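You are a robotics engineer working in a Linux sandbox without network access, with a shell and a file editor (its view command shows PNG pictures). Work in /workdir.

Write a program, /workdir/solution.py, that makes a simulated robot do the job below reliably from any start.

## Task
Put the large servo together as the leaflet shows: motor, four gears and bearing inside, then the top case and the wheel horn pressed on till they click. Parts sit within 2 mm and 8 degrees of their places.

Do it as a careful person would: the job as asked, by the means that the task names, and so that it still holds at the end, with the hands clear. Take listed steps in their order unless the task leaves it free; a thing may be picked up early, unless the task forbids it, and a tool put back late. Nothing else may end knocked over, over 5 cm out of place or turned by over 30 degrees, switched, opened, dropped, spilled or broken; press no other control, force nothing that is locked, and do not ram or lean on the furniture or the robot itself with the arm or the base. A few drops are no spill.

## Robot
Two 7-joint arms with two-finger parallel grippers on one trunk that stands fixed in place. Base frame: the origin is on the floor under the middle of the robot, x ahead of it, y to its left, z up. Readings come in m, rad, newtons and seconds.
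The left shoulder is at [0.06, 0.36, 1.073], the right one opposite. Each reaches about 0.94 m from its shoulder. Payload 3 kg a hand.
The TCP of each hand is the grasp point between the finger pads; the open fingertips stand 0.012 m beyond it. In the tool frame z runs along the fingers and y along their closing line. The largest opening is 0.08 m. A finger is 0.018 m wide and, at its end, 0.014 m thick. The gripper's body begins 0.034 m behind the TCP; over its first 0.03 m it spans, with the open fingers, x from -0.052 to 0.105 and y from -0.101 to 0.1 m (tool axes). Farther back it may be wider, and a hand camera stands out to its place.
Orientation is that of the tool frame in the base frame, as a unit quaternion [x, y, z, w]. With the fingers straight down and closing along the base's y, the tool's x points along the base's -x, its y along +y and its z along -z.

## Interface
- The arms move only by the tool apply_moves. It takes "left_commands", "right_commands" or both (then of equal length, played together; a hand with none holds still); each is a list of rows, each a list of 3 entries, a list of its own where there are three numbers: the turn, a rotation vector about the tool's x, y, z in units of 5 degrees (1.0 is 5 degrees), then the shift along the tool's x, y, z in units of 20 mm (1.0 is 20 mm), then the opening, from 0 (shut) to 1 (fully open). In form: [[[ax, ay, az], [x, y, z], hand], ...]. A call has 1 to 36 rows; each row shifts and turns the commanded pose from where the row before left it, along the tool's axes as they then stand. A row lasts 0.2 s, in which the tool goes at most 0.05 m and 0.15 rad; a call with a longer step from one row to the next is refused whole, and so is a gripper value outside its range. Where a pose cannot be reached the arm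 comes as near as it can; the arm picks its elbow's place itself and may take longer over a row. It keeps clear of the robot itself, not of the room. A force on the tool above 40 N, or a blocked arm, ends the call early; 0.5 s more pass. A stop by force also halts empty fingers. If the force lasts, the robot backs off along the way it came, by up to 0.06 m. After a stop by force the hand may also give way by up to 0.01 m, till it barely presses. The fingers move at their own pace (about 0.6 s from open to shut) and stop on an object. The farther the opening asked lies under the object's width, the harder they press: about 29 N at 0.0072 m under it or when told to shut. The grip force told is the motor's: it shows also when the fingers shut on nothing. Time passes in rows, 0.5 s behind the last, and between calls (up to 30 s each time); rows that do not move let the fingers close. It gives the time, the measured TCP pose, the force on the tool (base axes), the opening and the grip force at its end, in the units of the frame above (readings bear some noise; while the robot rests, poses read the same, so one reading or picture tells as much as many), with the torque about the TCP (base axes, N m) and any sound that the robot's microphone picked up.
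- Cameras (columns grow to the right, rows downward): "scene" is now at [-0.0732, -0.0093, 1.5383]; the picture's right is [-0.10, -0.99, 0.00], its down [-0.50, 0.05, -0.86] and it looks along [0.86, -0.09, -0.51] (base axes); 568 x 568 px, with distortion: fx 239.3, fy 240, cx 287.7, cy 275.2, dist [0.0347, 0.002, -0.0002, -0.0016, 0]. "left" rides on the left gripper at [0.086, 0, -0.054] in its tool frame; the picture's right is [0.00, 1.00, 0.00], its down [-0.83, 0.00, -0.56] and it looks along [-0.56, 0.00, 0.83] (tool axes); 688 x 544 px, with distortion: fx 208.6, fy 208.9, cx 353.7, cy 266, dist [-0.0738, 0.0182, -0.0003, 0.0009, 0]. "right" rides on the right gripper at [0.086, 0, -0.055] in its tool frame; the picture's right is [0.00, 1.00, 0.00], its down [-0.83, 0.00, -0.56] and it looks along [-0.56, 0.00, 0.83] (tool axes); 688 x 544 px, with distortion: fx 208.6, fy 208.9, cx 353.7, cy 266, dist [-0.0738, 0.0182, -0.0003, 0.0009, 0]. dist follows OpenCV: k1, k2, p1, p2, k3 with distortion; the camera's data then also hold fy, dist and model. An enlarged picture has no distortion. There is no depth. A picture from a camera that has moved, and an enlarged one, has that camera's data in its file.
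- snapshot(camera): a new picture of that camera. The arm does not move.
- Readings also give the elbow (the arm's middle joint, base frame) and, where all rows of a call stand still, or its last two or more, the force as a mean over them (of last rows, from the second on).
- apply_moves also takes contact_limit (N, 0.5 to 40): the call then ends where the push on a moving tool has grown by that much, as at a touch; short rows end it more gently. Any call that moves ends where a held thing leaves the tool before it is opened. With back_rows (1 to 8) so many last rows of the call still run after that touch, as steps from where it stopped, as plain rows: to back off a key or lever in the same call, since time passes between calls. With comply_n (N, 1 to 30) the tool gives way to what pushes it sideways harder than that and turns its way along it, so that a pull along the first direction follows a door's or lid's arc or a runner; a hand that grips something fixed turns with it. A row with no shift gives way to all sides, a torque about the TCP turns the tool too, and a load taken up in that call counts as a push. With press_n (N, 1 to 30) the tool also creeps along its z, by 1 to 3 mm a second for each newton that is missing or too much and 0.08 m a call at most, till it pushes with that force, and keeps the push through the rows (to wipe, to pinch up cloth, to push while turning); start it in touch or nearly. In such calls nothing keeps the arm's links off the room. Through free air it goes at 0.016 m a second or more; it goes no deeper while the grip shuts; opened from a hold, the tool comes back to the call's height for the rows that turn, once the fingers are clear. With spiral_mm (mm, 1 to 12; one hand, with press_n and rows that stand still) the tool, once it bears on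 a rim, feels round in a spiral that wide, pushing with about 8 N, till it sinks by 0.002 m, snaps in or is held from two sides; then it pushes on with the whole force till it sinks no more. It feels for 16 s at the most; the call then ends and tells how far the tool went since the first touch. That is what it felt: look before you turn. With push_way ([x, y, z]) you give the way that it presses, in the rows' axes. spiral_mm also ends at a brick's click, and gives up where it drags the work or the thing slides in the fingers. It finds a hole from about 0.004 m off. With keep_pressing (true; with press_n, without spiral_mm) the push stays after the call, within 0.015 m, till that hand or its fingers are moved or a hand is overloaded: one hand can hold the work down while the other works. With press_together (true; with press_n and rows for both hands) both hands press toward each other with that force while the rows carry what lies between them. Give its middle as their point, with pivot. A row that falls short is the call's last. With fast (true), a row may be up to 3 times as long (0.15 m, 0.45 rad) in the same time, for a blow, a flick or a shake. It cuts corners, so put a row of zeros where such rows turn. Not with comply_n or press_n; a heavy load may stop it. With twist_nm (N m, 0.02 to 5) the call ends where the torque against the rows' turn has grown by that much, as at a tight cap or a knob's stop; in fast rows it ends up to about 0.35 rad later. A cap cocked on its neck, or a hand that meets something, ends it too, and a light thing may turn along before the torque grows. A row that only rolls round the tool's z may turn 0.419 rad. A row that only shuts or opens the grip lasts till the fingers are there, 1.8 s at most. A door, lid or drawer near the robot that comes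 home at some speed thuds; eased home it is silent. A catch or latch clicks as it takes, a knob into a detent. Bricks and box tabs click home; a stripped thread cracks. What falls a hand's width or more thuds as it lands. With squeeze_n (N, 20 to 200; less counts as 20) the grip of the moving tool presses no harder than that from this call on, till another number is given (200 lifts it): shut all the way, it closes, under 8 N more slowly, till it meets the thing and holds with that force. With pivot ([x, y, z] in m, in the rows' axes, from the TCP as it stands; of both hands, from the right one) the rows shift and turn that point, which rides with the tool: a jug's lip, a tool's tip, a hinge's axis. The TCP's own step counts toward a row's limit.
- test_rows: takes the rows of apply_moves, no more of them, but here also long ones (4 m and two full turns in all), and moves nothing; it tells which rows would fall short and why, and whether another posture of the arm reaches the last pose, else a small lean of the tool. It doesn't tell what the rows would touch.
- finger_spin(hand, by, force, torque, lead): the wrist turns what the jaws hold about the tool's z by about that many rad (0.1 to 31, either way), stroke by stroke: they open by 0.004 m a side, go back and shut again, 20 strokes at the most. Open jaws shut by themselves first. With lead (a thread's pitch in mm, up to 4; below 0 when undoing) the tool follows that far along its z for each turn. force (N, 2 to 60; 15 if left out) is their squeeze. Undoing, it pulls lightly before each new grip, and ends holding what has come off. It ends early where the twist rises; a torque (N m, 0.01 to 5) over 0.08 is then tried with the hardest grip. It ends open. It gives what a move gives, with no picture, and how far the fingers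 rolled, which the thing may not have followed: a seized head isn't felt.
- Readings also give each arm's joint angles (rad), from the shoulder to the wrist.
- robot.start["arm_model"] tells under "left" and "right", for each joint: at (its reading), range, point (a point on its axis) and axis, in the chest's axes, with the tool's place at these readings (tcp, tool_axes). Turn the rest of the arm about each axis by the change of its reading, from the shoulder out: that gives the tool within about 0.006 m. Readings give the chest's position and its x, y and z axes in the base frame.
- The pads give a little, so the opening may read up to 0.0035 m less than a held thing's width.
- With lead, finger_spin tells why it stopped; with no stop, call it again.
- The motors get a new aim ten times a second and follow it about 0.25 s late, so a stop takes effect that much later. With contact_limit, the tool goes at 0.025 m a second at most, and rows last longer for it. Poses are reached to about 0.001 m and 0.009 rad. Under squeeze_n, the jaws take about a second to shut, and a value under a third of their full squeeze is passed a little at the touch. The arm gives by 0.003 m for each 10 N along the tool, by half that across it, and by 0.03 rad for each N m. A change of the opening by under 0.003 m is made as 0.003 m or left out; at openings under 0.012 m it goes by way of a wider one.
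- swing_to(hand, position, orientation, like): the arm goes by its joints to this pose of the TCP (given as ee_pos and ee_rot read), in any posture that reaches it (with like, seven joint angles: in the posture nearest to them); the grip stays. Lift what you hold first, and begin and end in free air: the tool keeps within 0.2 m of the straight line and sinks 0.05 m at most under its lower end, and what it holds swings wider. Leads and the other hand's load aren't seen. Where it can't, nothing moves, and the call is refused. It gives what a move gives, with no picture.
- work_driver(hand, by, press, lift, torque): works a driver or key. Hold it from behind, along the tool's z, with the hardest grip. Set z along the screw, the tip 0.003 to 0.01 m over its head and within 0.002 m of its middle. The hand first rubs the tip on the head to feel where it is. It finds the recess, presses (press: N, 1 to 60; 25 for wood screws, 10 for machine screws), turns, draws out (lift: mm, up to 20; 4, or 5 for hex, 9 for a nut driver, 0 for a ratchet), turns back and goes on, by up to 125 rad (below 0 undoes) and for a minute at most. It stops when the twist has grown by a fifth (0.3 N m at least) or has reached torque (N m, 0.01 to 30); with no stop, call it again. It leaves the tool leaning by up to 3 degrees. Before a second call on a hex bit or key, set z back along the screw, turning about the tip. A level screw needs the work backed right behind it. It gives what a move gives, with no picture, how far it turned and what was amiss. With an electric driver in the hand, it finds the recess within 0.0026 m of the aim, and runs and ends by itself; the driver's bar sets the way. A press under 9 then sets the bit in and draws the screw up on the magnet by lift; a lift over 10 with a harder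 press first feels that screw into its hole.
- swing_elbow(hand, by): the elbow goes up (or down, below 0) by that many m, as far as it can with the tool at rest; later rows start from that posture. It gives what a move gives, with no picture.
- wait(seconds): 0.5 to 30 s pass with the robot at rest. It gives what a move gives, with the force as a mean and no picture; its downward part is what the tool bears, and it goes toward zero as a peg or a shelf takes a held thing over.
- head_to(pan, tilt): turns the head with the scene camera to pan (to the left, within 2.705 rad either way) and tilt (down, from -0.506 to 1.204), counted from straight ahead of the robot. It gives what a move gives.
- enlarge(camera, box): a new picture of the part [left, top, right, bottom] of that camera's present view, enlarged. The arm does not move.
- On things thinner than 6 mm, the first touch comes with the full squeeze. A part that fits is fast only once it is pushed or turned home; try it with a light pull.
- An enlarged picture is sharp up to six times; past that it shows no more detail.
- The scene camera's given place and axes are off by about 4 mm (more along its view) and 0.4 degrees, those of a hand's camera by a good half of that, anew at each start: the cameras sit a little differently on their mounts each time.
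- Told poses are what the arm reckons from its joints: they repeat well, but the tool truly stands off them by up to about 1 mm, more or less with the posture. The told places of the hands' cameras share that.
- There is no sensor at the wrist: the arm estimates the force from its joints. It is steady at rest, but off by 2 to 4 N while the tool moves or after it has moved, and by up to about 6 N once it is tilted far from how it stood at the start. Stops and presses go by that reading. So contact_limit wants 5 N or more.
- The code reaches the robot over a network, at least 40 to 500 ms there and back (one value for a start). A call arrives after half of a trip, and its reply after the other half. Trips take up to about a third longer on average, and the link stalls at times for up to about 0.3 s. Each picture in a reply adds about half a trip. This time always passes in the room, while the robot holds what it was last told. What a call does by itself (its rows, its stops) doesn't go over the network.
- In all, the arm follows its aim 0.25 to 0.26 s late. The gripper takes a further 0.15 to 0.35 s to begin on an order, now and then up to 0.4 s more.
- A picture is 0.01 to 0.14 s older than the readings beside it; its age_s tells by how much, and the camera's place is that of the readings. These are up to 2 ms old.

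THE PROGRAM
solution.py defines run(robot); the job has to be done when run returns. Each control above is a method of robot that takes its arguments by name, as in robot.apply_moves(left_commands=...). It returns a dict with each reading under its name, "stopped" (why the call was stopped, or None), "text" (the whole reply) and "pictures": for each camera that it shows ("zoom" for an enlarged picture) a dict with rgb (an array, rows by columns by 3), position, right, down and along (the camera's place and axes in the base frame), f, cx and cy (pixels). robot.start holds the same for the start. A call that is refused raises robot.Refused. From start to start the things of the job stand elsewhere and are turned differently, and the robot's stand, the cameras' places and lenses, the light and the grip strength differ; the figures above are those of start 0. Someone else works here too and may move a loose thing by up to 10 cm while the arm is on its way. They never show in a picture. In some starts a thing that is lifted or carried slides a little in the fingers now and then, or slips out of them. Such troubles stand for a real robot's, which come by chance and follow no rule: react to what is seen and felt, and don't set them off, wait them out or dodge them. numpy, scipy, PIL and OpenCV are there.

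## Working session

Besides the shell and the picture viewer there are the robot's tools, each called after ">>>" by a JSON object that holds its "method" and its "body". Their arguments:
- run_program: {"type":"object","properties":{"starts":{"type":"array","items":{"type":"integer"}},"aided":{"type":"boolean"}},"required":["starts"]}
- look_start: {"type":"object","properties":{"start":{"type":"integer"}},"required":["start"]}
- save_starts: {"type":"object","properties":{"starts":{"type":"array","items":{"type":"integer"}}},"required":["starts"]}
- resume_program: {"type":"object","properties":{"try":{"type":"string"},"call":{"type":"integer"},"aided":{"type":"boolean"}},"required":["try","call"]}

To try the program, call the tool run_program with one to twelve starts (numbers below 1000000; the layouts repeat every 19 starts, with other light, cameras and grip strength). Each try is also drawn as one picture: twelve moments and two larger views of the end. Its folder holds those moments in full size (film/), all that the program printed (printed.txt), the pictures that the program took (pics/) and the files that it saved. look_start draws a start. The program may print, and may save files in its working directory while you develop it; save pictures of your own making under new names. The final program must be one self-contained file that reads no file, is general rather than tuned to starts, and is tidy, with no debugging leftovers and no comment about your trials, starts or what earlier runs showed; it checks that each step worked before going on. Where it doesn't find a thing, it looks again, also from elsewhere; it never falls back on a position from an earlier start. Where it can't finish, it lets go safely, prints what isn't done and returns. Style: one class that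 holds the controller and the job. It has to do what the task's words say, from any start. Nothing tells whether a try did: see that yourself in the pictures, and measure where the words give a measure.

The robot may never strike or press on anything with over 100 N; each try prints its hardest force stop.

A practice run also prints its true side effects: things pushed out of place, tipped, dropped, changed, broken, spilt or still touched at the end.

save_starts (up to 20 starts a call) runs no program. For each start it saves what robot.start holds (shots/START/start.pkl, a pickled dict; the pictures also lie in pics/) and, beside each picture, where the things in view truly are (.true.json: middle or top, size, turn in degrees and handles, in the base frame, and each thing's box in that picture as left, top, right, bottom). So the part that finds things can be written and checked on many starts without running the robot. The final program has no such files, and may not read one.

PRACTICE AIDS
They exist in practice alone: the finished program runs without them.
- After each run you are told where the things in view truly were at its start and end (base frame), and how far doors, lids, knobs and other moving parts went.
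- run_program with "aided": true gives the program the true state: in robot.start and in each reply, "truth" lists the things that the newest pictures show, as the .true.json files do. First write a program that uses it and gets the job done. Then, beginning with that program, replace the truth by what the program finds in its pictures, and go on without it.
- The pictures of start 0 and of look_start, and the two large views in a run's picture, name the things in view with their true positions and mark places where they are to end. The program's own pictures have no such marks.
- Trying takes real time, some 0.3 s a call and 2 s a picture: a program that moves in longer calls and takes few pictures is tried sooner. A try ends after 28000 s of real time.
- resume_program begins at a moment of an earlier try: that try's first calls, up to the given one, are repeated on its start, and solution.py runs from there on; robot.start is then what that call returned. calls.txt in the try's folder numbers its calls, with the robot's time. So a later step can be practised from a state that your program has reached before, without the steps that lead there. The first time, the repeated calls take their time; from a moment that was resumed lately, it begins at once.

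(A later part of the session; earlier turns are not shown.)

>>> {"method": "run_program", "body": {"starts": [102,2,6], "aided": true}}

```text
start 102: the program ran to its end; ended at 627 s after 376 calls; force stops 0; side effects: none; picture: runs/033_start102/film.png
truly, at the start (base frame, m): servo motor middle [0.858, -0.159, 0.767], turned 132.0 degrees; nylon gear middle [0.815, 0.225, 0.766], turned -90.0 degrees; brass gear middle [0.705, 0.14, 0.766], turned -90.0 degrees; alloy gear middle [0.815, 0.135, 0.767], turned -90.0 degrees; output gear middle [0.705, 0.23, 0.774], turned -90.0 degrees; ball bearing middle [0.705, -0.105, 0.764], turned -90.0 degrees; servo top case middle [0.631, -0.214, 0.77], turned 160.0 degrees; wheel horn middle [0.762, -0.276, 0.759], turned -141.0 degrees; gear grease jar middle [0.64, 0.37, 0.769], turned -90.0 degrees; canopy polish bottle middle [0.715, 0.37, 0.789], turned -90.0 degrees; bearing oil bottle middle [0.79, 0.37, 0.78], turned -90.0 degrees; lower servo case middle [0.775, 0.01, 0.783], turned -90.0 degrees; servo building board middle [0.755, 0.01, 0.754], turned -90.0 degrees; folded teal t-shirt middle [0.688, -0.435, 0.771], turned -89.0 degrees; red towel middle [0.73, 0.537, 0.763], its own corners [[0.682, 0.52, 0.745], [0.672, 0.455, 0.746], [0.792, 0.552, 0.745], [0.777, 0.639, 0.752]], 21% lying open; folded teal t-shirt middle [0.697, -0.442, 0.75], turned -91.0 degrees
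truly, at the end (base frame, m): servo motor middle [0.776, 0.031, 0.775], turned -159.0 degrees; nylon gear middle [0.775, 0.014, 0.791], turned -161.0 degrees; brass gear middle [0.775, -0.007, 0.797], turned -128.0 degrees; alloy gear middle [0.775, 0.014, 0.803], turned -152.0 degrees; output gear middle [0.775, -0.007, 0.817], turned 180.0 degrees; ball bearing middle [0.775, -0.007, 0.814], turned -63.0 degrees; servo top case middle [0.776, 0.01, 0.804], turned -90.0 degrees; wheel horn middle [0.775, -0.007, 0.83], turned -45.0 degrees; gear grease jar middle [0.64, 0.37, 0.769], turned -90.0 degrees; folded teal t-shirt middle [0.688, -0.435, 0.771], turned -89.0 degrees; canopy polish bottle middle [0.715, 0.37, 0.789], turned -90.0 degrees; folded teal t-shirt middle [0.697, -0.442, 0.75], turned -91.0 degrees; red towel middle [0.73, 0.537, 0.763], its own corners [[0.682, 0.52, 0.745], [0.672, 0.455, 0.746], [0.792, 0.552, 0.745], [0.777, 0.639, 0.752]], 21% lying open; bearing oil bottle middle [0.79, 0.37, 0.78], turned -90.0 degrees; caddy middle [0.745, 0.535, 0.756], turned -90.0 degrees
222 slide_in nylon gear in False
279 slide_in brass gear in False
292 slide_in brass gear in False
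304 slide_in brass gear in False
485 slide_in top case in False
499 slide_in top case in False
513 slide_in top case in False
578 slide_in horn in False
The servo is assembled.

start 2: the program ran to its end; ended at 596 s after 348 calls; force stops 0; side effects: none; picture: runs/033_start2/film.png
truly, at the start (base frame, m): servo motor middle [0.659, -0.153, 0.767], turned 147.0 degrees; nylon gear middle [0.815, 0.175, 0.766], turned -90.0 degrees; brass gear middle [0.705, 0.09, 0.766], turned -90.0 degrees; alloy gear middle [0.815, 0.085, 0.767], turned -90.0 degrees; output gear middle [0.705, 0.18, 0.774], turned -90.0 degrees; ball bearing middle [0.705, -0.155, 0.764], turned -90.0 degrees; servo top case middle [0.868, -0.248, 0.77], turned -123.0 degrees; wheel horn middle [0.673, -0.267, 0.759], turned -132.0 degrees; gear grease jar middle [0.64, 0.32, 0.769], turned -90.0 degrees; canopy polish bottle middle [0.715, 0.32, 0.789], turned -90.0 degrees; lower servo case middle [0.775, -0.04, 0.783], turned -90.0 degrees; servo building board middle [0.755, -0.04, 0.754], turned -90.0 degrees; folded teal t-shirt middle [0.688, -0.485, 0.771], turned -89.0 degrees
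truly, at the end (base frame, m): servo motor middle [0.776, -0.019, 0.775], turned -159.0 degrees; nylon gear middle [0.776, -0.036, 0.791], turned 175.0 degrees; brass gear middle [0.776, -0.057, 0.797], turned 12.0 degrees; alloy gear middle [0.776, -0.036, 0.803], turned -137.0 degrees; output gear middle [0.775, -0.057, 0.817], turned -99.0 degrees; ball bearing middle [0.775, -0.057, 0.814], turned -60.0 degrees; servo top case middle [0.775, -0.04, 0.804], turned -90.0 degrees; wheel horn middle [0.775, -0.057, 0.83], turned -90.0 degrees; gear grease jar middle [0.64, 0.32, 0.769], turned -90.0 degrees; folded teal t-shirt middle [0.688, -0.485, 0.771], turned -89.0 degrees; canopy polish bottle middle [0.715, 0.32, 0.789], turned -90.0 degrees; folded teal t-shirt middle [0.697, -0.492, 0.75], turned -91.0 degrees; red towel middle [0.73, 0.487, 0.763], its own corners [[0.682, 0.47, 0.745], [0.672, 0.405, 0.746], [0.792, 0.502, 0.745], [0.777, 0.589, 0.752]], 21% lying open; caddy middle [0.745, 0.485, 0.756], turned -90.0 degrees; bearing oil bottle middle [0.79, 0.32, 0.78], turned -90.0 degrees
169 slide_in motor in False
181 slide_in motor in False
193 slide_in motor in False
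282 LOST brass gear [774. -59. 836.] False
286 sight_seated brass gear None
338 seek brass gear True [702. -68. 752.] tilt 0
413 slide_in alloy gear in False
The servo is assembled.

start 6: the program ran to its end; ended at 866 s after 464 calls; force stops 0; side effects: none; picture: runs/033_start6/film.png
truly, at the start (base frame, m): servo motor middle [0.754, 0.215, 0.767], turned -93.0 degrees; nylon gear middle [0.815, 0.225, 0.766], turned -90.0 degrees; brass gear middle [0.705, 0.14, 0.766], turned -90.0 degrees; alloy gear middle [0.815, 0.135, 0.767], turned -90.0 degrees; output gear middle [0.705, 0.23, 0.774], turned -90.0 degrees; ball bearing middle [0.705, -0.105, 0.764], turned -90.0 degrees; servo top case middle [0.612, -0.228, 0.77], turned -80.0 degrees; wheel horn middle [0.76, -0.251, 0.759], turned 135.0 degrees; gear grease jar middle [0.64, 0.37, 0.769], turned -90.0 degrees; canopy polish bottle middle [0.715, 0.37, 0.789], turned -90.0 degrees; folded teal t-shirt middle [0.688, -0.435, 0.771], turned -89.0 degrees; folded teal t-shirt middle [0.697, -0.442, 0.75], turned -91.0 degrees; bearing oil bottle middle [0.79, 0.37, 0.78], turned -90.0 degrees; lower servo case middle [0.775, 0.01, 0.783], turned -90.0 degrees; servo building board middle [0.755, 0.01, 0.754], turned -90.0 degrees; red towel middle [0.73, 0.537, 0.763], its own corners [[0.682, 0.52, 0.745], [0.672, 0.455, 0.746], [0.792, 0.552, 0.745], [0.777, 0.639, 0.752]], 21% lying open
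truly, at the end (base frame, m): servo motor middle [0.776, 0.031, 0.775], turned 174.0 degrees; nylon gear middle [0.776, 0.014, 0.791], turned -159.0 degrees; brass gear middle [0.776, -0.008, 0.797], turned -129.0 degrees; alloy gear middle [0.776, 0.014, 0.803], turned -58.0 degrees; output gear middle [0.776, -0.008, 0.817], turned -177.0 degrees; ball bearing middle [0.775, -0.008, 0.814], turned -59.0 degrees; servo top case middle [0.776, 0.01, 0.804], turned -90.0 degrees; wheel horn middle [0.776, -0.008, 0.83], turned -179.0 degrees; gear grease jar middle [0.64, 0.37, 0.769], turned -90.0 degrees; folded teal t-shirt middle [0.688, -0.435, 0.771], turned -89.0 degrees; canopy polish bottle middle [0.715, 0.37, 0.789], turned -90.0 degrees; folded teal t-shirt middle [0.697, -0.442, 0.75], turned -91.0 degrees; red towel middle [0.73, 0.537, 0.763], its own corners [[0.682, 0.52, 0.745], [0.672, 0.455, 0.746], [0.792, 0.552, 0.745], [0.777, 0.639, 0.752]], 21% lying open; bearing oil bottle middle [0.79, 0.37, 0.78], turned -90.0 degrees; caddy middle [0.745, 0.535, 0.756], turned -90.0 degrees
248 slide_in brass gear in False
261 slide_in brass gear in False
274 slide_in brass gear in False
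326 slide_in alloy gear in False
338 slide_in alloy gear in False
351 slide_in alloy gear in False
363 slide_in alloy gear in False
376 slide_in alloy gear in False
The servo is assembled.
```

```bash
cd /workdir/runs; awk '$1>255 && $1<290' 033_start2/log.txt | grep -vE "sight_(case|held|seated) .* tilt" | sed 's/stopped in row/r/; s/the force on the tool changed.*short/short/' | cut -c1-190; echo; awk '$1>370' 033_start6/log.txt | grep -vE "sight_(case|held|seated|loose) .* tilt|  at \[|search" | sed 's/stopped in row/r/; s/the force on the tool changed.*short/short/' | cut -c1-150 | head -90
```

```text
 264.8     39 sight_loose brass gear 1.50 [0.71 0.4  0.98] [705.14  89.98 761.38] yaw 0.0 tilt 0.0
 264.8     39 sight_loose brass gear 1.50 [0.71 0.4  0.98] [705.16  89.98 761.35] yaw 0.0 tilt 0.0
 264.8     39 sight_loose brass gear 1.50 [0.71 0.4  0.98] [705.17  89.99 761.35] yaw 0.0 tilt 0.0
 267.5   at [ 0.42  0.13 -0.41] [ 0.7 -1.   0.3]
 268.7     40 sight_loose brass gear 1.56 [0.72 0.42 0.97] [705.02  90.11 761.06] yaw 0.0 tilt 0.0
 268.7     40 sight_loose brass gear 1.56 [0.72 0.42 0.97] [705.02  90.1  761.06] yaw 0.0 tilt 0.0
 268.7     40 sight_loose brass gear 1.56 [0.72 0.42 0.97] [705.02  90.1  761.06] yaw 0.0 tilt 0.0
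 270.4   at [0.94 0.2  0.4 ] [-0.8 -0.5 -1. ]
 272.1 pick brass gear True right cost 3 pick [704.  90. 778.  30.  -8.] put [774. -58. 809.  80.  -8.] jaws 10.2 (1.1s)
 276.2   stop r 18 (right hand): the held thing left the tool; the commanded pose is now th short [ 0.56  0.46 -0.  ] [-0.7 -1.  -0.4]
 281.8 LOST brass gear [773.54 -58.9  835.71]
 285.6 sight_seated brass gear None (2.0s)

>> 248 slide_in brass gear in False
>> 261 slide_in brass gear in False
>> 274 slide_in brass gear in False
>> 326 slide_in alloy gear in False
>> 338 slide_in alloy gear in False
>> 351 slide_in alloy gear in False
>> 363 slide_in alloy gear in False
 371.3   stop r 4 (left hand): short [ -0.37   0.19 -19.82] [-1.9  0.8  0.8]
 372.8   stop r 4 (left hand): short [ -0.5    0.   -19.82] [-1.5  1.   0.5]
 374.3   stop r 4 (left hand): short [  0.1    0.2  -19.82] [-1.5  1.1 -0.1]
 375.5 slide_in alloy gear in False (0.0s)
>> 376 slide_in alloy gear in False
 379.7 line_up alloy gear [775.53  14.97 815.53 -90.   -16.  ] hold [ 5.34  0.45 18.28] (1.3s)
 383.6   stop r 5 (left hand): short [  0.4   -0.59 -17.87] [-1.3  1.2 -0.9]
 384.9   stop r 3 (left hand): short [  0.1   -0.2  -17.77] [-1.4  1.7 -0.8]
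 386.3   stop r 3 (left hand): short [ -0.2   -0.1  -17.57] [-1.6  1.7 -0.6]
 387.5 slide_in alloy gear in False (0.0s)
>> 388 slide_in alloy gear in False
 391.8 line_up alloy gear [775.59  14.71 815.3  -90.   -14.99] hold [ 5.3   0.42 18.34] (1.4s)
 395.6   stop r 4 (left hand): short [ -0.65   0.34 -19.4 ] [-1.3 -0.6 -0.8]
 397.2   stop r 3 (left hand): short [  0.    0.  -19.4] [-1.3 -0.6 -0.9]
 398.7   stop r 4 (left hand): short [  0.2   0.3 -19.4] [-1.7 -0.2 -1. ]
 399.8 slide_in alloy gear in False (0.0s)
>> 400 slide_in alloy gear in False
 404.2 line_up alloy gear [775.36  15.1  815.26 -90.   -15.92] hold [ 5.22  0.66 18.34] (1.4s)
 408.0   stop r 5 (left hand): short [ -0.38  -0.17 -19.34] [-1.4  0.  -1.1]
 409.5   stop r 4 (left hand): short [ -0.1    0.1  -19.34] [-1.2  0.3 -1.1]
 411.0   stop r 4 (left hand): short [  0.1   -0.2  -19.34] [-1.2  0.5 -0.7]
 412.1 slide_in alloy gear in False (0.0s)
>> 412 slide_in alloy gear in False
 412.1 plan_rest [675.69   9.66 771.67 -29.83 -15.92] (0.2s)
 424.3 put_aside  (0.3s)
>> 424 put_aside 
 434.1 inspect v66 alloy gear [675.  11. 758.] 1.39 [677.   9. 751.] tilt 0 (2.3s)
 434.1 seek alloy gear True [677.   9. 751.] tilt 0 (2.3s)
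>> 434 seek alloy gear True [677.   9. 751.] tilt 0
 454.9 pick alloy gear True right cost 4 pick [677.   9. 770.  30. -14.] put [776.  14. 815.  70. -14.] jaws 10.7 (1.1s)
 461.6 line_up alloy gear [774.98  13.04 814.95  70.   -14.59] hold [ 3.6  -0.39 18.17] (1.8s)
 467.6 line_up alloy gear [775.08  12.86 815.08  70.   -14.47] hold [ 3.19 -0.03 18.05] (1.7s)
 472.3 slide_in alloy gear in True (0.0s)
 479.9 sight_seated alloy gear 0.2943426889356715 (1.5s)
 498.6 pick output gear True left cost 5 pick [705. 230. 785.  40. -14.] put [775.  -5. 828. -50. -14.] jaws 7.0 (1.0s)
 507.6 line_up output gear [774.86  -6.26 828.87 -50.   -14.27] hold [ 6.57  0.72 25.42] (1.5s)
 507.6 OFFSET output gear [-1.51  1.01  0.  ]
 513.5 line_up output gear [774.76  -6.4  828.44 -50.   -14.32] hold [ 6.37  1.07 25.12] (1.4s)
 517.6   stop r 5 (left hand): short [-0.54  0.71 -8.16] [-1.8 -0.7  0.9]
 518.9 slide_in output gear in True (0.0s)
 526.4 sight_seated output gear -0.17836916320777618 (1.4s)
 545.3 pick bearing True right cost 9 pick [ 705. -105.  774.   20.   -8.] put [775.  -6. 824.  50.  -8.] jaws 14.4 (0.7s)
 552.7     85 line_up tip 1.56 [0.67 0.45 0.95] [775.37  -6.25 822.61] yaw -0.5 tilt 0.0
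 552.7 line_up bearing [774.81  -6.45 823.56  50.    -8.52] hold [ 1.49 -0.3  13.38] (1.6s)
 552.7 OFFSET bearing [ 1.27 -0.5   0.  ]
 558.7     87 line_up tip 1.52 [0.66 0.43 0.83] [775.26  -5.89 822.72] yaw -0.5 tilt 0.0
 558.7 line_up bearing [774.71  -6.07 823.62  50.    -8.58] hold [ 1.51 -0.31 13.32] (1.6s)
 562.7   stop r 5 (right hand): short [ -1.19  -0.52 -22.68] [ 1.3 -0.2 -0.2]
 564.3   stop r 4 (right hand): short [  0.1    0.4  -22.68] [ 1.7 -0.5 -0.2]
 565.8   stop r 4 (right hand): short [ -0.3   -0.3  -22.68] [ 1.5 -0.1  0.6]
 567.0 slide_in bearing in False (0.0s)
>> 567 slide_in bearing in False
 571.4     89 line_up tip 1.52 [0.66 0.43 1.  ] [775.25  -5.92 822.86] yaw -0.5 tilt 0.0
 571.4 line_up bearing [774.78  -6.36 823.71  50.    -8.52] hold [ 1.35 -0.07 13.3 ] (1.8s)
 576.4 slide_in bearing in True (0.0s)
 584.4 sight_seated bearing 1.1009208062840798 (1.4s)
 605.2 pick top case True left cost 5 pick [ 612. -227.  781.  -80.  -14.] put [776.  12. 816. -90. -14.] jaws 41.4 (1.8s)
 616.1 line_up top case [775.88  12.12 816.63 -89.86 -14.36] hold [ 7.76  0.06 30.31] (2.1s)
 616.1 OFFSET top case [1.5  0.12 0.  ]
 623.3 line_up top case [775.6   11.9  816.36 -89.79 -14.4 ] hold [ 8.01  0.44 30.22] (2.0s)
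 627.9 slide_in top case in True (0.0s)
 631.2 press True (0.0s)
 654.4 pick horn True right cost 8 pick [ 759. -250.  768.  -70.   -8.] put [776.  -6. 838.  21.  -8.] jaws 32.2 (2.1s)
 659.7   stop r 23 (right hand): the held thing left the tool; the commanded pose is now th short [ 1.7  25.6   0.22] [ 1.5  0.7 -0.8]
 665.7 LOST horn [774.86 -30.36 852.86]
>> 666 LOST horn [775. -30. 853.] False
 675.7 inspect v102 horn [775. -30. 853.] 1.31 [761. -68. 757.] tilt 43 (65.5s)
 675.7 seek horn True [761. -68. 757.] tilt 43 (65.5s)
>> 676 seek horn True [761. -68. 757.] tilt 43
 675.7 plan_regrasp horn None (0.2s)
 675.7 plan_rescue horn right cost 106 pick [768. -67. 768.  70. -27.] put [] (0.5s)
>> 676 plan_rescue horn right cost 106 pick [768. -67. 768.  70. -27.] put []
 721.1 pick horn True right cost 106 pick [768. -67. 768.  70. -27.] put [] jaws 25.2 (2.2s)
 721.1 plan_rest [682.79 -27.73 769.88  69.66 -32.  ] (0.2s)
 730.3 put_aside  (0.2s)
>> 730 put_aside 
 739.4 inspect v106 horn [681. -28. 762.] 1.50 [675. -28. 757.] tilt 43 (44.5s)
 739.4 seek horn True [675. -28. 757.] tilt 43 (44.5s)
>> 739 seek horn True [675. -28. 757.] tilt 43
 739.4 plan_regrasp horn None (0.4s)
 739.4 plan_rescue horn right cost 8 pick [681. -32. 769. 142.  20.] put [] (0.2s)
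>> 739 plan_rescue horn right cost 8 pick [681. -32. 769. 142.  20.] put []
 787.5 pick horn True right cost 8 pick [681. -32. 769. 142.  20.] put [] jaws 32.2 (2.7s)
```

```bash
cd /workdir/dev; cat mk.sh; ./mk.sh; cmp final.py ../solution.py && echo same; python unused.py; wc -l ../solution.py; grep -n "truth\|open(\|pickle\|imwrite" ../solution.py
```

```text
#!/bin/sh
cd /workdir/dev; cat p1_sight.py p2_job.py > final.py; cat final.py "$@" > ../solution.py; python -m pyflakes final.py 2>/dev/null; python -c "import final"
same
undefined? pixels {'view', 'poses'}
undefined? doubts {'self'}
undefined? doubts {'tool', 'spin'}
[]
1229 ../solution.py
```

```bash
cd /workdir; sed -n 1,420p dev/final.py
```

```text
"""Puts the large servo together: motor, four gears and bearing, then top case and wheel horn.

Lengths are in mm and angles in degrees. A pose is a 4 x 4 matrix in the base frame. A part's own frame
lies in the middle of its foot, the lower case's in the middle of its deck, with y along its length.
Things are found by matching their edges and colours in enlarged pictures of the hand cameras.
"""
import itertools
from types import SimpleNamespace as Record

import cv2
import numpy as np
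from scipy.spatial.transform import Rotation

UP = np.array([0.0, 0.0, 1.0])
ARMS = ("left", "right")
SIDE = {"left": 1, "right": -1}
WORK_AREA = np.array([760.0, 0.0, 780.0])
BOARD_Z, TABLE_Z = -34.0, -46.0
PEDESTAL_HEIGHT = 8.0
CARRY_GAP = 17.0
STRAY_REACH = 100.0
# A hand's camera shows the case this much farther off than a part held right over it.
SIGHT_BIAS = 0.6
# Merits of a match: worth a closer look, good enough if nothing better shows, and beyond doubt.
PLAUSIBLE, LIKELY, CERTAIN = 0.5, 0.84, 1.0
# Hues as (log red/green, log blue/green), counted from the hue of the board's wood.
HUES = {"wood": (0, 0), "grey": (-0.19, 0.31), "brass": (0.06, -0.55), "red": (0.9, 0.24),
        "orange": (0.42, -0.05), "blue": (-0.55, 0.8), "teal": (-1.1, 0.35)}
# Dull is bare metal, which may show grey or mirror the board.
PAINTS = (*HUES, "black", "dull")


# ---------------------------------------------------------------- geometry

def frame(position=(0, 0, 0), yaw=0.0, pitch=0.0):
    pose = np.eye(4)
    pose[:3, :3] = Rotation.from_euler("ZY", [yaw, pitch], degrees=True).as_matrix()
    pose[:3, 3] = position
    return pose


def place(pose, points):
    return np.asarray(points, float) @ pose[:3, :3].T + pose[:3, 3]


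def local(pose, points):
    return (np.asarray(points, float) - pose[:3, 3]) @ pose[:3, :3]


def yaw_of(pose):
    return np.degrees(np.arctan2(pose[1, 0] - pose[0, 1], pose[0, 0] + pose[1, 1]))


def angle_between(one, other):
    return np.degrees(np.arccos(np.clip(one @ other, -1, 1)))


def tilt_of(pose):
    return angle_between(pose[:3, 2], UP)


def level_gap(one, other):
    """The distance between two points as seen from above."""
    return np.linalg.norm(one[:2] - other[:2])


def wrap(angle, period=360.0):
    return (angle + period / 2) % period - period / 2


def unit(vectors):
    return vectors / (np.linalg.norm(vectors, axis=-1, keepdims=True) + 1e-9)


def varied(pose, twists, pivot):
    """The pose shifted (first three columns) and turned about a point of its own (last three), in base axes."""
    poses = np.tile(pose, (len(twists), 1, 1))
    turns, middle = Rotation.from_rotvec(twists[:, 3:], degrees=True), place(pose, pivot)
    poses[:, :3, :3] = turns.as_matrix() @ pose[:3, :3]
    poses[:, :3, 3] = middle + turns.apply(pose[:3, 3] - middle) + twists[:, :3]
    return poses


def freedoms(shifts, turns=(0, 0, 0), axes=np.eye(4)):
    """Twists along and about the axes of a pose, each as long as the doubt there."""
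    twists = np.diag([*shifts, *turns]) @ np.kron(np.eye(2), axes[:3, :3].T)
    return twists[twists.any(1)]


# ---------------------------------------------------------------- solids

def drum(radius, low, high, paint=None, at=(0, 0), edges="tsb"):
    """An upright cylinder; edges says which of top rim, sides and bottom rim show as edges."""
    return Record(at=np.r_[at, 0.0], half=np.zeros(2), radius=radius, low=low, high=high, paint=paint, edges=edges)


def block(half, low, high, paint=None, at=(0, 0), edges="tsb"):
    return Record(at=np.r_[at, 0.0], half=np.float64(half), radius=0.0, low=low, high=high, paint=paint, edges=edges)


def ring(radius, height, at=(0, 0)):
    turn = np.linspace(0, 2 * np.pi, int(9 + 2 * radius))
    radius = radius * (1 + turn[1] ** 2 / 12)
    return np.c_[at[0] + radius * np.cos(turn), at[1] + radius * np.sin(turn), np.full(len(turn), height)]


def rim(solid, height):
    if solid.radius:
        return ring(solid.radius, height, solid.at[:2])
    return solid.at + np.c_[solid.half * [(1, 1), (-1, 1), (-1, -1), (1, -1), (1, 1)], np.full(5, height)]


def strokes(line, length=3.5):
    """Cuts a polyline into short strokes: an array of (start, end) pairs."""
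    line = np.asarray(line, float)
    walked = np.r_[0, np.cumsum(np.linalg.norm(np.diff(line, axis=0), axis=1) // length + 1)]
    points = np.stack([np.interp(np.arange(walked[-1] + 1), walked, column) for column in line.T], 1)
    return np.stack([points[:-1], points[1:]], 1)


def side_lines(solid, eye):
    """The upright edges of a block, or the outline of a drum's side as seen from eye."""
    corners = rim(solid, 0)[:4]
    if solid.radius:
        x, y, _ = eye - solid.at
        turns = np.arctan2(y, x) + np.array([1, -1]) * np.arccos(min(1, solid.radius / np.hypot(x, y)))
        corners = solid.at + solid.radius * np.c_[np.cos(turns), np.sin(turns), np.zeros(2)]
    return [strokes([corner + solid.low * UP, corner + solid.high * UP]) for corner in corners]


def surface_points(solid, step):
    """Points on a solid's top, bottom and sides."""
    spans = [np.linspace(-reach, reach, int(2 * reach / step) + 4)[1:-1] for reach in solid.half + solid.radius]
    grid = np.array(list(itertools.product(*spans, [0.0])))
    grid = solid.at + (grid[np.linalg.norm(grid, axis=1) < 0.9 * solid.radius] if solid.radius else grid)
    heights = np.linspace(solid.low, solid.high, int((solid.high - solid.low) / step) + 3)[1:-1]
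    sides = np.vstack([strokes(rim(solid, height), step).mean(1) for height in heights])
    return grid + solid.high * UP, grid + solid.low * UP, sides


def solid_distance(points, pose, solid, any_height=False):
    x, y, z = (local(pose, points) - solid.at).T
    dx, dy = abs(x) - solid.half[0], abs(y) - solid.half[1]
    flat = np.hypot(np.maximum(dx, 0), np.maximum(dy, 0)) + np.minimum(np.maximum(dx, dy), 0) - solid.radius
    if any_height:
        return flat
    tall = np.maximum(solid.low - z, z - solid.high)
    return np.hypot(np.maximum(flat, 0), np.maximum(tall, 0)) + np.minimum(np.maximum(flat, tall), 0)


def hidden(points, eye, solids, grow):
    """Which of the points are hidden from eye by the (pose, solid) pairs, each grown by so much."""
    blocked = np.zeros(len(points), bool)
    for pose, solid in solids:
        start, way = local(pose, points) - solid.at, (eye - points) @ pose[:3, :3] + 1e-9
        half = solid.half + solid.radius + grow
        one, other = (np.r_[-half, solid.low - grow] - start) / way, (np.r_[half, solid.high + grow] - start) / way
        enter, leave = np.minimum(one, other).max(1), np.maximum(one, other).min(1)
        if solid.radius:
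            square = (way[:, :2] ** 2).sum(1)
            middle = -(start * way)[:, :2].sum(1) / square
            chord = np.sqrt(np.maximum(middle ** 2 - ((start[:, :2] ** 2).sum(1) - half[0] ** 2) / square, 0))
            enter, leave = np.maximum(enter, middle - chord), np.minimum(leave, middle + chord)
        blocked |= np.maximum(enter, 0) < np.minimum(leave, 1)
    return blocked


# ---------------------------------------------------------------- the things of the job

def thing(solids, lines=(), spots=(), **facts):
    """How a thing looks: its solids, further lines on it and further (paint, points) pairs. A search tries it only
    near its key paint."""
    lines, spots = list(lines), list(spots)
    for solid in solids:
        lines += [rim(solid, height) for key, height in (("t", solid.high), ("b", solid.low)) if key in solid.edges]
        if solid.paint:
            top, bottom, side = surface_points(solid, max(2.5, (solid.half + solid.radius).max() / 4))
            mirrors_the_board = solid.paint == "grey"
            spots.append((solid.paint, np.vstack([top, bottom] if mirrors_the_board else [top, bottom, side])))
    lines = np.concatenate([strokes(line) for line in lines])
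    low, high = lines.reshape(-1, 3).min(0), lines.reshape(-1, 3).max(0)
    size, key = np.linalg.norm(high - low) / 3, facts.pop("key", None)
    paints = np.concatenate([[PAINTS.index(paint)] * len(points) for paint, points in spots])
    return Record(solids=solids, lines=lines, spots=np.vstack([points for _, points in spots]), paints=paints,
                  middle=(low + high) / 2, size=size, key=key or spots[-1][0], key_reach=size * (1.2 if key else 0.5),
                  **facts)


def part(solids, lines=(), spots=(), **facts):
    """seat: (y, z) of the foot in the case; width: of what the jaws take; tip: height of the fingertips over the
    foot; entry and let_go: heights over the seat where the part starts to slide in and where it is released;
    period: the turn after which it looks the same, 0 if any turn will do; tips_over: the largest tilt that can
    be told from the others; sure: the merit that confirms it at a known place."""
    usual = dict(sure=0.8, let_go=0, period=0, tips_over=180, clicks=False, on_peg=False)
    return thing(solids, lines, spots, **{**usual, **facts})


def gear(paint, disc, thickness, pinion, height, **facts):
    solids = [drum(disc, 0, thickness, paint), drum(pinion, thickness, height, paint, edges="ts")]
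    return part(solids, [ring(1.7, height), ring(1.7, 0)], width=2 * pinion - 1, tip=5, on_peg=True, **facts)


def pads(opening):
    """The black finger pads in the tool frame."""
    outline = [[(-8.46, 2, -5.47), (-8.46, 8.07, -5.47), (8.75, 8.07, -5.5)],
               [(8.75, 9.32, -5.5), (8.25, 9.52, 10.12), (8.25, 2, 10.12)]]
    spots = [(x, y, z) for y in (2, 4.5, 7) for x, z in ((-7, -5.5), (0, -5.5), (8.5, 0), (8.3, 9))]
    lines, spots = ([(np.array(points) + [0, opening / 2, 0]) * [1, side, 1] for side in (1, -1)]
                    for points in (outline, spots))
    return thing([], np.concatenate(lines), [("black", np.vstack(spots))])


CORNERS = np.array([(1, 1), (-1, 1), (-1, -1), (1, -1)])
HORN_DOTS = [ring(0.97, 13, radius * np.array([np.cos(turn), np.sin(turn)]))
             for radius in (9, 13.5) for turn in np.arange(8) * np.pi / 4]
PARTS = {
    "motor": part(
        [drum(9, 0.55, 3.5, "blue"), drum(9, 3.5, 24.4, "grey", edges="ts"), drum(3.45, 25, 29.8, "brass", edges="ts")],
        [ring(8.45, 25)],
        seat=(21.5, -26), width=18, tip=17, entry=26, let_go=15, key="brass"),
    "nylon gear": gear("grey", 14.15, 4.05, 5.6, 11.05, seat=(4, 0), entry=28),
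    "brass gear": gear("brass", 15.95, 3.9, 6.6, 11.9, seat=(-17, 5), entry=19),
    "alloy gear": gear("red", 15, 3.75, 6.6, 12.75, seat=(4, 11), entry=17),
    "output gear": part(
        [drum(14.95, 0, 6.05, "dull"), drum(5.5, 6.05, 6.6, edges="b"), drum(3.95, 6.6, 27.2, edges="ts")],
        [ring(3.3, 28.05)],
        seat=(-17, 17), width=8, tip=12, entry=7, on_peg=True, key="grey"),
    "bearing": part(
        [drum(7.85, 0.45, 6.4)],
        [ring(radius, face) for radius in (6.5, 5.4) for face in (-0.25, 7.1)],
        [(paint, ring(radius, face)) for paint, radius in (("grey", 7.1), ("blue", 5.95)) for face in (-0.2, 7.05)],
        seat=(-17, 24.5), width=15.5, tip=1.3, entry=21, sure=0.6, on_peg=True, tips_over=90),
    "top case": part(
        [block((20.95, 38.1), 0, 35.6, "blue")],
        [ring(10, 36.1, (0, -17)), ring(4.6, 36.1, (0, -17))] + [ring(1.6, 36.1, at) for at in CORNERS * (16.3, 33.2)],
        [("grey", ring(7.5, 36.1, (0, -17)))],
        seat=(0, 0), width=42, tip=16, entry=24, period=360, clicks=True),
    "horn": part(
        [drum(8.1, 0.1, 8.4, "orange", edges="sb"), drum(17, 8.4, 12.15, "orange", edges="sb"),
         drum(16.2, 12.15, 13, edges="t")],
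        HORN_DOTS + [ring(3.1, 13.6)],
        seat=(-17, 37), width=34, tip=3, entry=8, period=45, clicks=True),
}
LABEL = [(-21.28, y, z) for y, z in ((30.26, -2.87), (-30.26, -2.87), (-30.26, -16.4), (30.26, -16.4), (30.26, -2.87))]
LOWER_CASE = thing(
    [block((20.93, 38), -17.8, -0.8, "black", edges="ts"), drum(3.5, -0.8, 4.2, "brass", (0, -17)),
     drum(1.52, -0.8, 26.9, at=(0, 4.1), edges="ts"), drum(1.52, 4.2, 22.9, at=(0, -17), edges="ts")]
    + [block((1.75, 1.75), -0.8, 4.05, at=at, edges="ts") for at in CORNERS * (15.6, 32.8)],
    [LABEL, ring(9.7, -1, (0, 21.5))],
    [("orange", [(-21.3, y, z) for y in range(-27, 28, 6) for z in (-4.8, -14.3)])],
    period=360, sure=0.64, key="black")
SHAFT_TIP = thing([drum(3.95, 0, 7.2, edges="ts")], [ring(3.3, 8.05)], [("dull", ring(1.5, 8.05))])
NEST = block((31, 48), BOARD_Z, -18)
BOARD = block((145, 300), TABLE_Z, BOARD_Z, at=(-20, 0))
BOARD_BACK = BOARD.at[0] + BOARD.half[0] + 6
TABLE = block((900, 900), TABLE_Z - 200, TABLE_Z)
PEDESTAL = [drum(6.5, -PEDESTAL_HEIGHT, 0), drum(3.5, 0, 5)]


# ---------------------------------------------------------------- pictures

def tones_of(rgb):
    """Brightness and two hue channels, all logarithmic."""
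    light = np.log(rgb.astype(np.float32) + 8)
    return np.dstack([light.mean(2), light[..., 0] - light[..., 1], light[..., 2] - light[..., 1]])


def make_view(picture, correction, wood, screens):
    """An enlarged picture made ready for matching; screens are the solids known to stand in the way."""
    tones = tones_of(picture["rgb"]) - np.float32(wood)
    smooth = cv2.GaussianBlur(tones, (0, 0), 1.0)
    gaps = np.stack([np.hypot(smooth[..., 1] - red, smooth[..., 2] - blue) for red, blue in HUES.values()])
    shares = np.exp((gaps.min(0) - gaps) / 0.06)
    shares /= shares.sum(0)
    black = shares[PAINTS.index("grey")] * np.clip((-0.25 - smooth[..., 0]) / 0.25, 0, 1)
    dull = shares[PAINTS.index("grey")] + shares[PAINTS.index("wood")] - 0.7 * black
    return Record(eye=1000 * np.array(picture["position"]) + correction,
                  axes=np.array([picture[key] for key in ("right", "down", "along")]),
                  focal=picture["f"], centre=np.array([picture["cx"], picture["cy"]]),
                  tones=tones, blurs={1.0: smooth}, paints=np.float32([*shares, black, dull]), screens=list(screens))


def behind(view, solids):
    return Record(**{**vars(view), "screens": view.screens + solids})


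def project(view, points):
    ahead = (points - view.eye) @ view.axes.T
    return view.centre + view.focal * ahead[..., :2] / np.maximum(ahead[..., 2:], 1)


def in_picture(view, points):
    pixels = project(view, points)
    return ((pixels > 2) & (pixels < np.array(view.tones.shape[1::-1]) - 3)).all(-1)


def sample(image, pixels):
    return cv2.remap(image, np.float32(pixels), None, cv2.INTER_LINEAR, borderMode=cv2.BORDER_REPLICATE)


def seen_of(view, what, pose):
    """The strokes and painted spots of a thing that show in a view, in the thing's own frame."""
    eye = local(pose, view.eye)
    sides = [line for solid in what.solids if "s" in solid.edges for line in side_lines(solid, eye)]
    lines = np.concatenate([what.lines] + sides)
    points = place(pose, np.vstack([lines.mean(1), what.spots]))
    facing = ~hidden(points, view.eye, [(pose, solid) for solid in what.solids], -0.25)
    shows = facing & in_picture(view, points) & ~hidden(points, view.eye, view.screens, 0.7)
    drawn, lit = np.split(shows, [len(lines)])
    mirrors_the_board = (what.paints == PAINTS.index("grey")) & (tilt_of(pose) > 30)
    paints = np.where(mirrors_the_board, PAINTS.index("dull"), what.paints)
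    share = shows.sum() / max(1, facing.sum())
    return Record(lines=lines[drawn], spots=what.spots[lit], paints=paints[lit], share=share)


def likeness(view, seen, poses, softness):
    """For many poses at once: how strong the edges along the seen strokes are, and how well the paints agree."""
    def pixels(points):
        return np.float32(project(view, points @ poses[:, :3, :3].transpose(0, 2, 1) + poses[:, None, :3, 3]))

    if len(seen.lines) < 6:
        return np.zeros((2, len(poses)))
    scale = view.focal / max(20, (poses[:, :3, 3].mean(0) - view.eye) @ view.axes[2])
    sigma = max(1.0, round(2 * softness * scale) / 2)
    if sigma not in view.blurs:
        view.blurs[sigma] = cv2.GaussianBlur(view.tones, (0, 0), sigma)
    start, end, tones = pixels(seen.lines[:, 0]), pixels(seen.lines[:, 1]), view.blurs[sigma]
    way = (end - start).mean(0)
    across = np.float32(unit(way)[:, ::-1] * [sigma, -sigma])
    stops = [start + share * (end - start) for share in (0.17, 0.5, 0.83)]
    step = sum(sample(tones, stop + across) - sample(tones, stop - across) for stop in stops) / 3
    strength = np.sqrt(step ** 2 @ np.float32([1, 2, 2]))
    lengths = np.linalg.norm(way, axis=1) + 1e-6
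    parallel = (unit(way) @ unit(way).T) ** 8 @ lengths
    edges = np.average(strength / (strength + 0.12), 1, lengths / (parallel + 0.03 * lengths.sum()))
    kinds, counts = np.unique(seen.paints, return_counts=True)
    if not len(kinds):
        return np.array([edges, np.full(len(poses), 0.5)])
    agreements = [sample(view.paints[kind], pixels(seen.spots[seen.paints == kind])).mean(1) for kind in kinds]
    return np.array([edges, np.average(np.sqrt(agreements), 0, np.sqrt(counts)) ** 2])


def settle(view, what, pose, doubts, softness=(0.6, 0.25, 0.12)):
    """Moves a pose along the given twists to where it matches the view best, by ever narrower random trials."""
    random, size = np.random.default_rng(0), len(doubts)
    mean, spread, count = np.zeros(size), 1.3 * np.eye(size), 600 * size
    found, best = pose, np.zeros((1, size))
    for soft in softness:
        for turn in range(6):
            if turn < 2:
                seen = seen_of(view, what, found)
            trials = np.vstack([best[-size:], mean + random.standard_normal((count, size)) @ spread.T])
            poses = varied(pose, trials @ doubts, what.middle)
            marks = [1, 0.5 * soft] @ likeness(view, seen, poses, soft) - 0.002 * (trials ** 2).sum(1)
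            best, weights = trials[np.argsort(marks)[-8 * size:]], np.arange(8 * size) ** 2 + 1.0
            mean, count = np.average(best, 0, weights), 60 * size
            spread = np.linalg.cholesky(1.5 * np.atleast_2d(np.cov(best.T, aweights=weights)) + 1e-6 * np.eye(size))
            found = varied(pose, mean[None] @ doubts, what.middle)[0]
        spread = np.linalg.cholesky(4 * spread @ spread.T + 0.02 * np.eye(size))
    return found


def merits(view, what, pose):
    beside = np.c_[ring(2, 0) @ view.axes, np.zeros((13, 3))]
    poses = varied(pose, np.vstack([np.zeros(6), beside]), what.middle)
    edges, paints = likeness(view, seen_of(view, what, pose), poses, 0.2)
    return edges[0], edges[0] - edges[1:].mean(), paints[0]


def merit(view, what, pose):
    """How surely a thing stands at a pose: its edges must stand out from those beside them, and its paints agree."""
    edges, contrast, paints = merits(view, what, pose)
    return (edges + 2 * contrast) * min(1, 0.4 + paints)


def open_merit(view, what, pose):
    """The merit, lowered where much of the thing would be hidden."""
    return merit(view, what, pose) * min(1, 1.1 * seen_of(view, what, pose).share ** 0.5)


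def locate(view, what, pose, doubts_for, spreads):
    """The best match of a thing near a pose, sought with each of the spreads in turn. None if none convinces."""
    finds, expected = [], seen_of(view, what, pose).share + 1e-9
    for spread in spreads:
        found = settle(view, what, pose, doubts_for(spread), (1.2, 0.6, 0.25, 0.12)[(spread < 2) + (spread < 5):])
        shown = min(1, 1.25 * seen_of(view, what, found).share / expected)
        finds.append((merit(view, what, found) * shown - 0.015 * spread, found))
    quality, found = best_of(finds)
    return found if quality > what.sure else None


def grid(what, centre, reach):
    """Places to try a thing at, within the reach (x, y) round the centre pose."""
    spans = [np.arange(-extent, extent, 1 + what.size / 10) for extent in reach]
    return place(centre, list(itertools.product(*spans, [0.0])))[:, :2]


def best_of(finds):
    return max(finds, key=lambda find: find[0], default=(0.0, None))


def leads_of(what, finds):
    return [(quality, place(pose, what.middle)) for quality, pose in finds]


def turn_doubts(what, tilt, spin=5):
    """The doubts about the three axes; a spin does not show on a round thing that stands upright."""
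    return tilt, tilt, max(tilt, spin * bool(what.period))


def turns_of(what, tilts=(0,)):
    """Ways in which a thing may be turned: about its own axis, and tipped by the tilts toward all sides."""
    spins = range(0, what.period or 1, 15)
    sides = {tilt: range(0, 360, 20) if tilt % 180 else [0] for tilt in tilts}
    return [frame(yaw=side, pitch=tilt) @ frame(yaw=spin)
            for tilt in tilts for side in sides[tilt] for spin in spins[::6 if tilt % 180 else 1]]


def search(view, what, turns, support, slack, places):
    """Tries a thing in each of the turns, resting at the support's height give or take the slack, at those of
```

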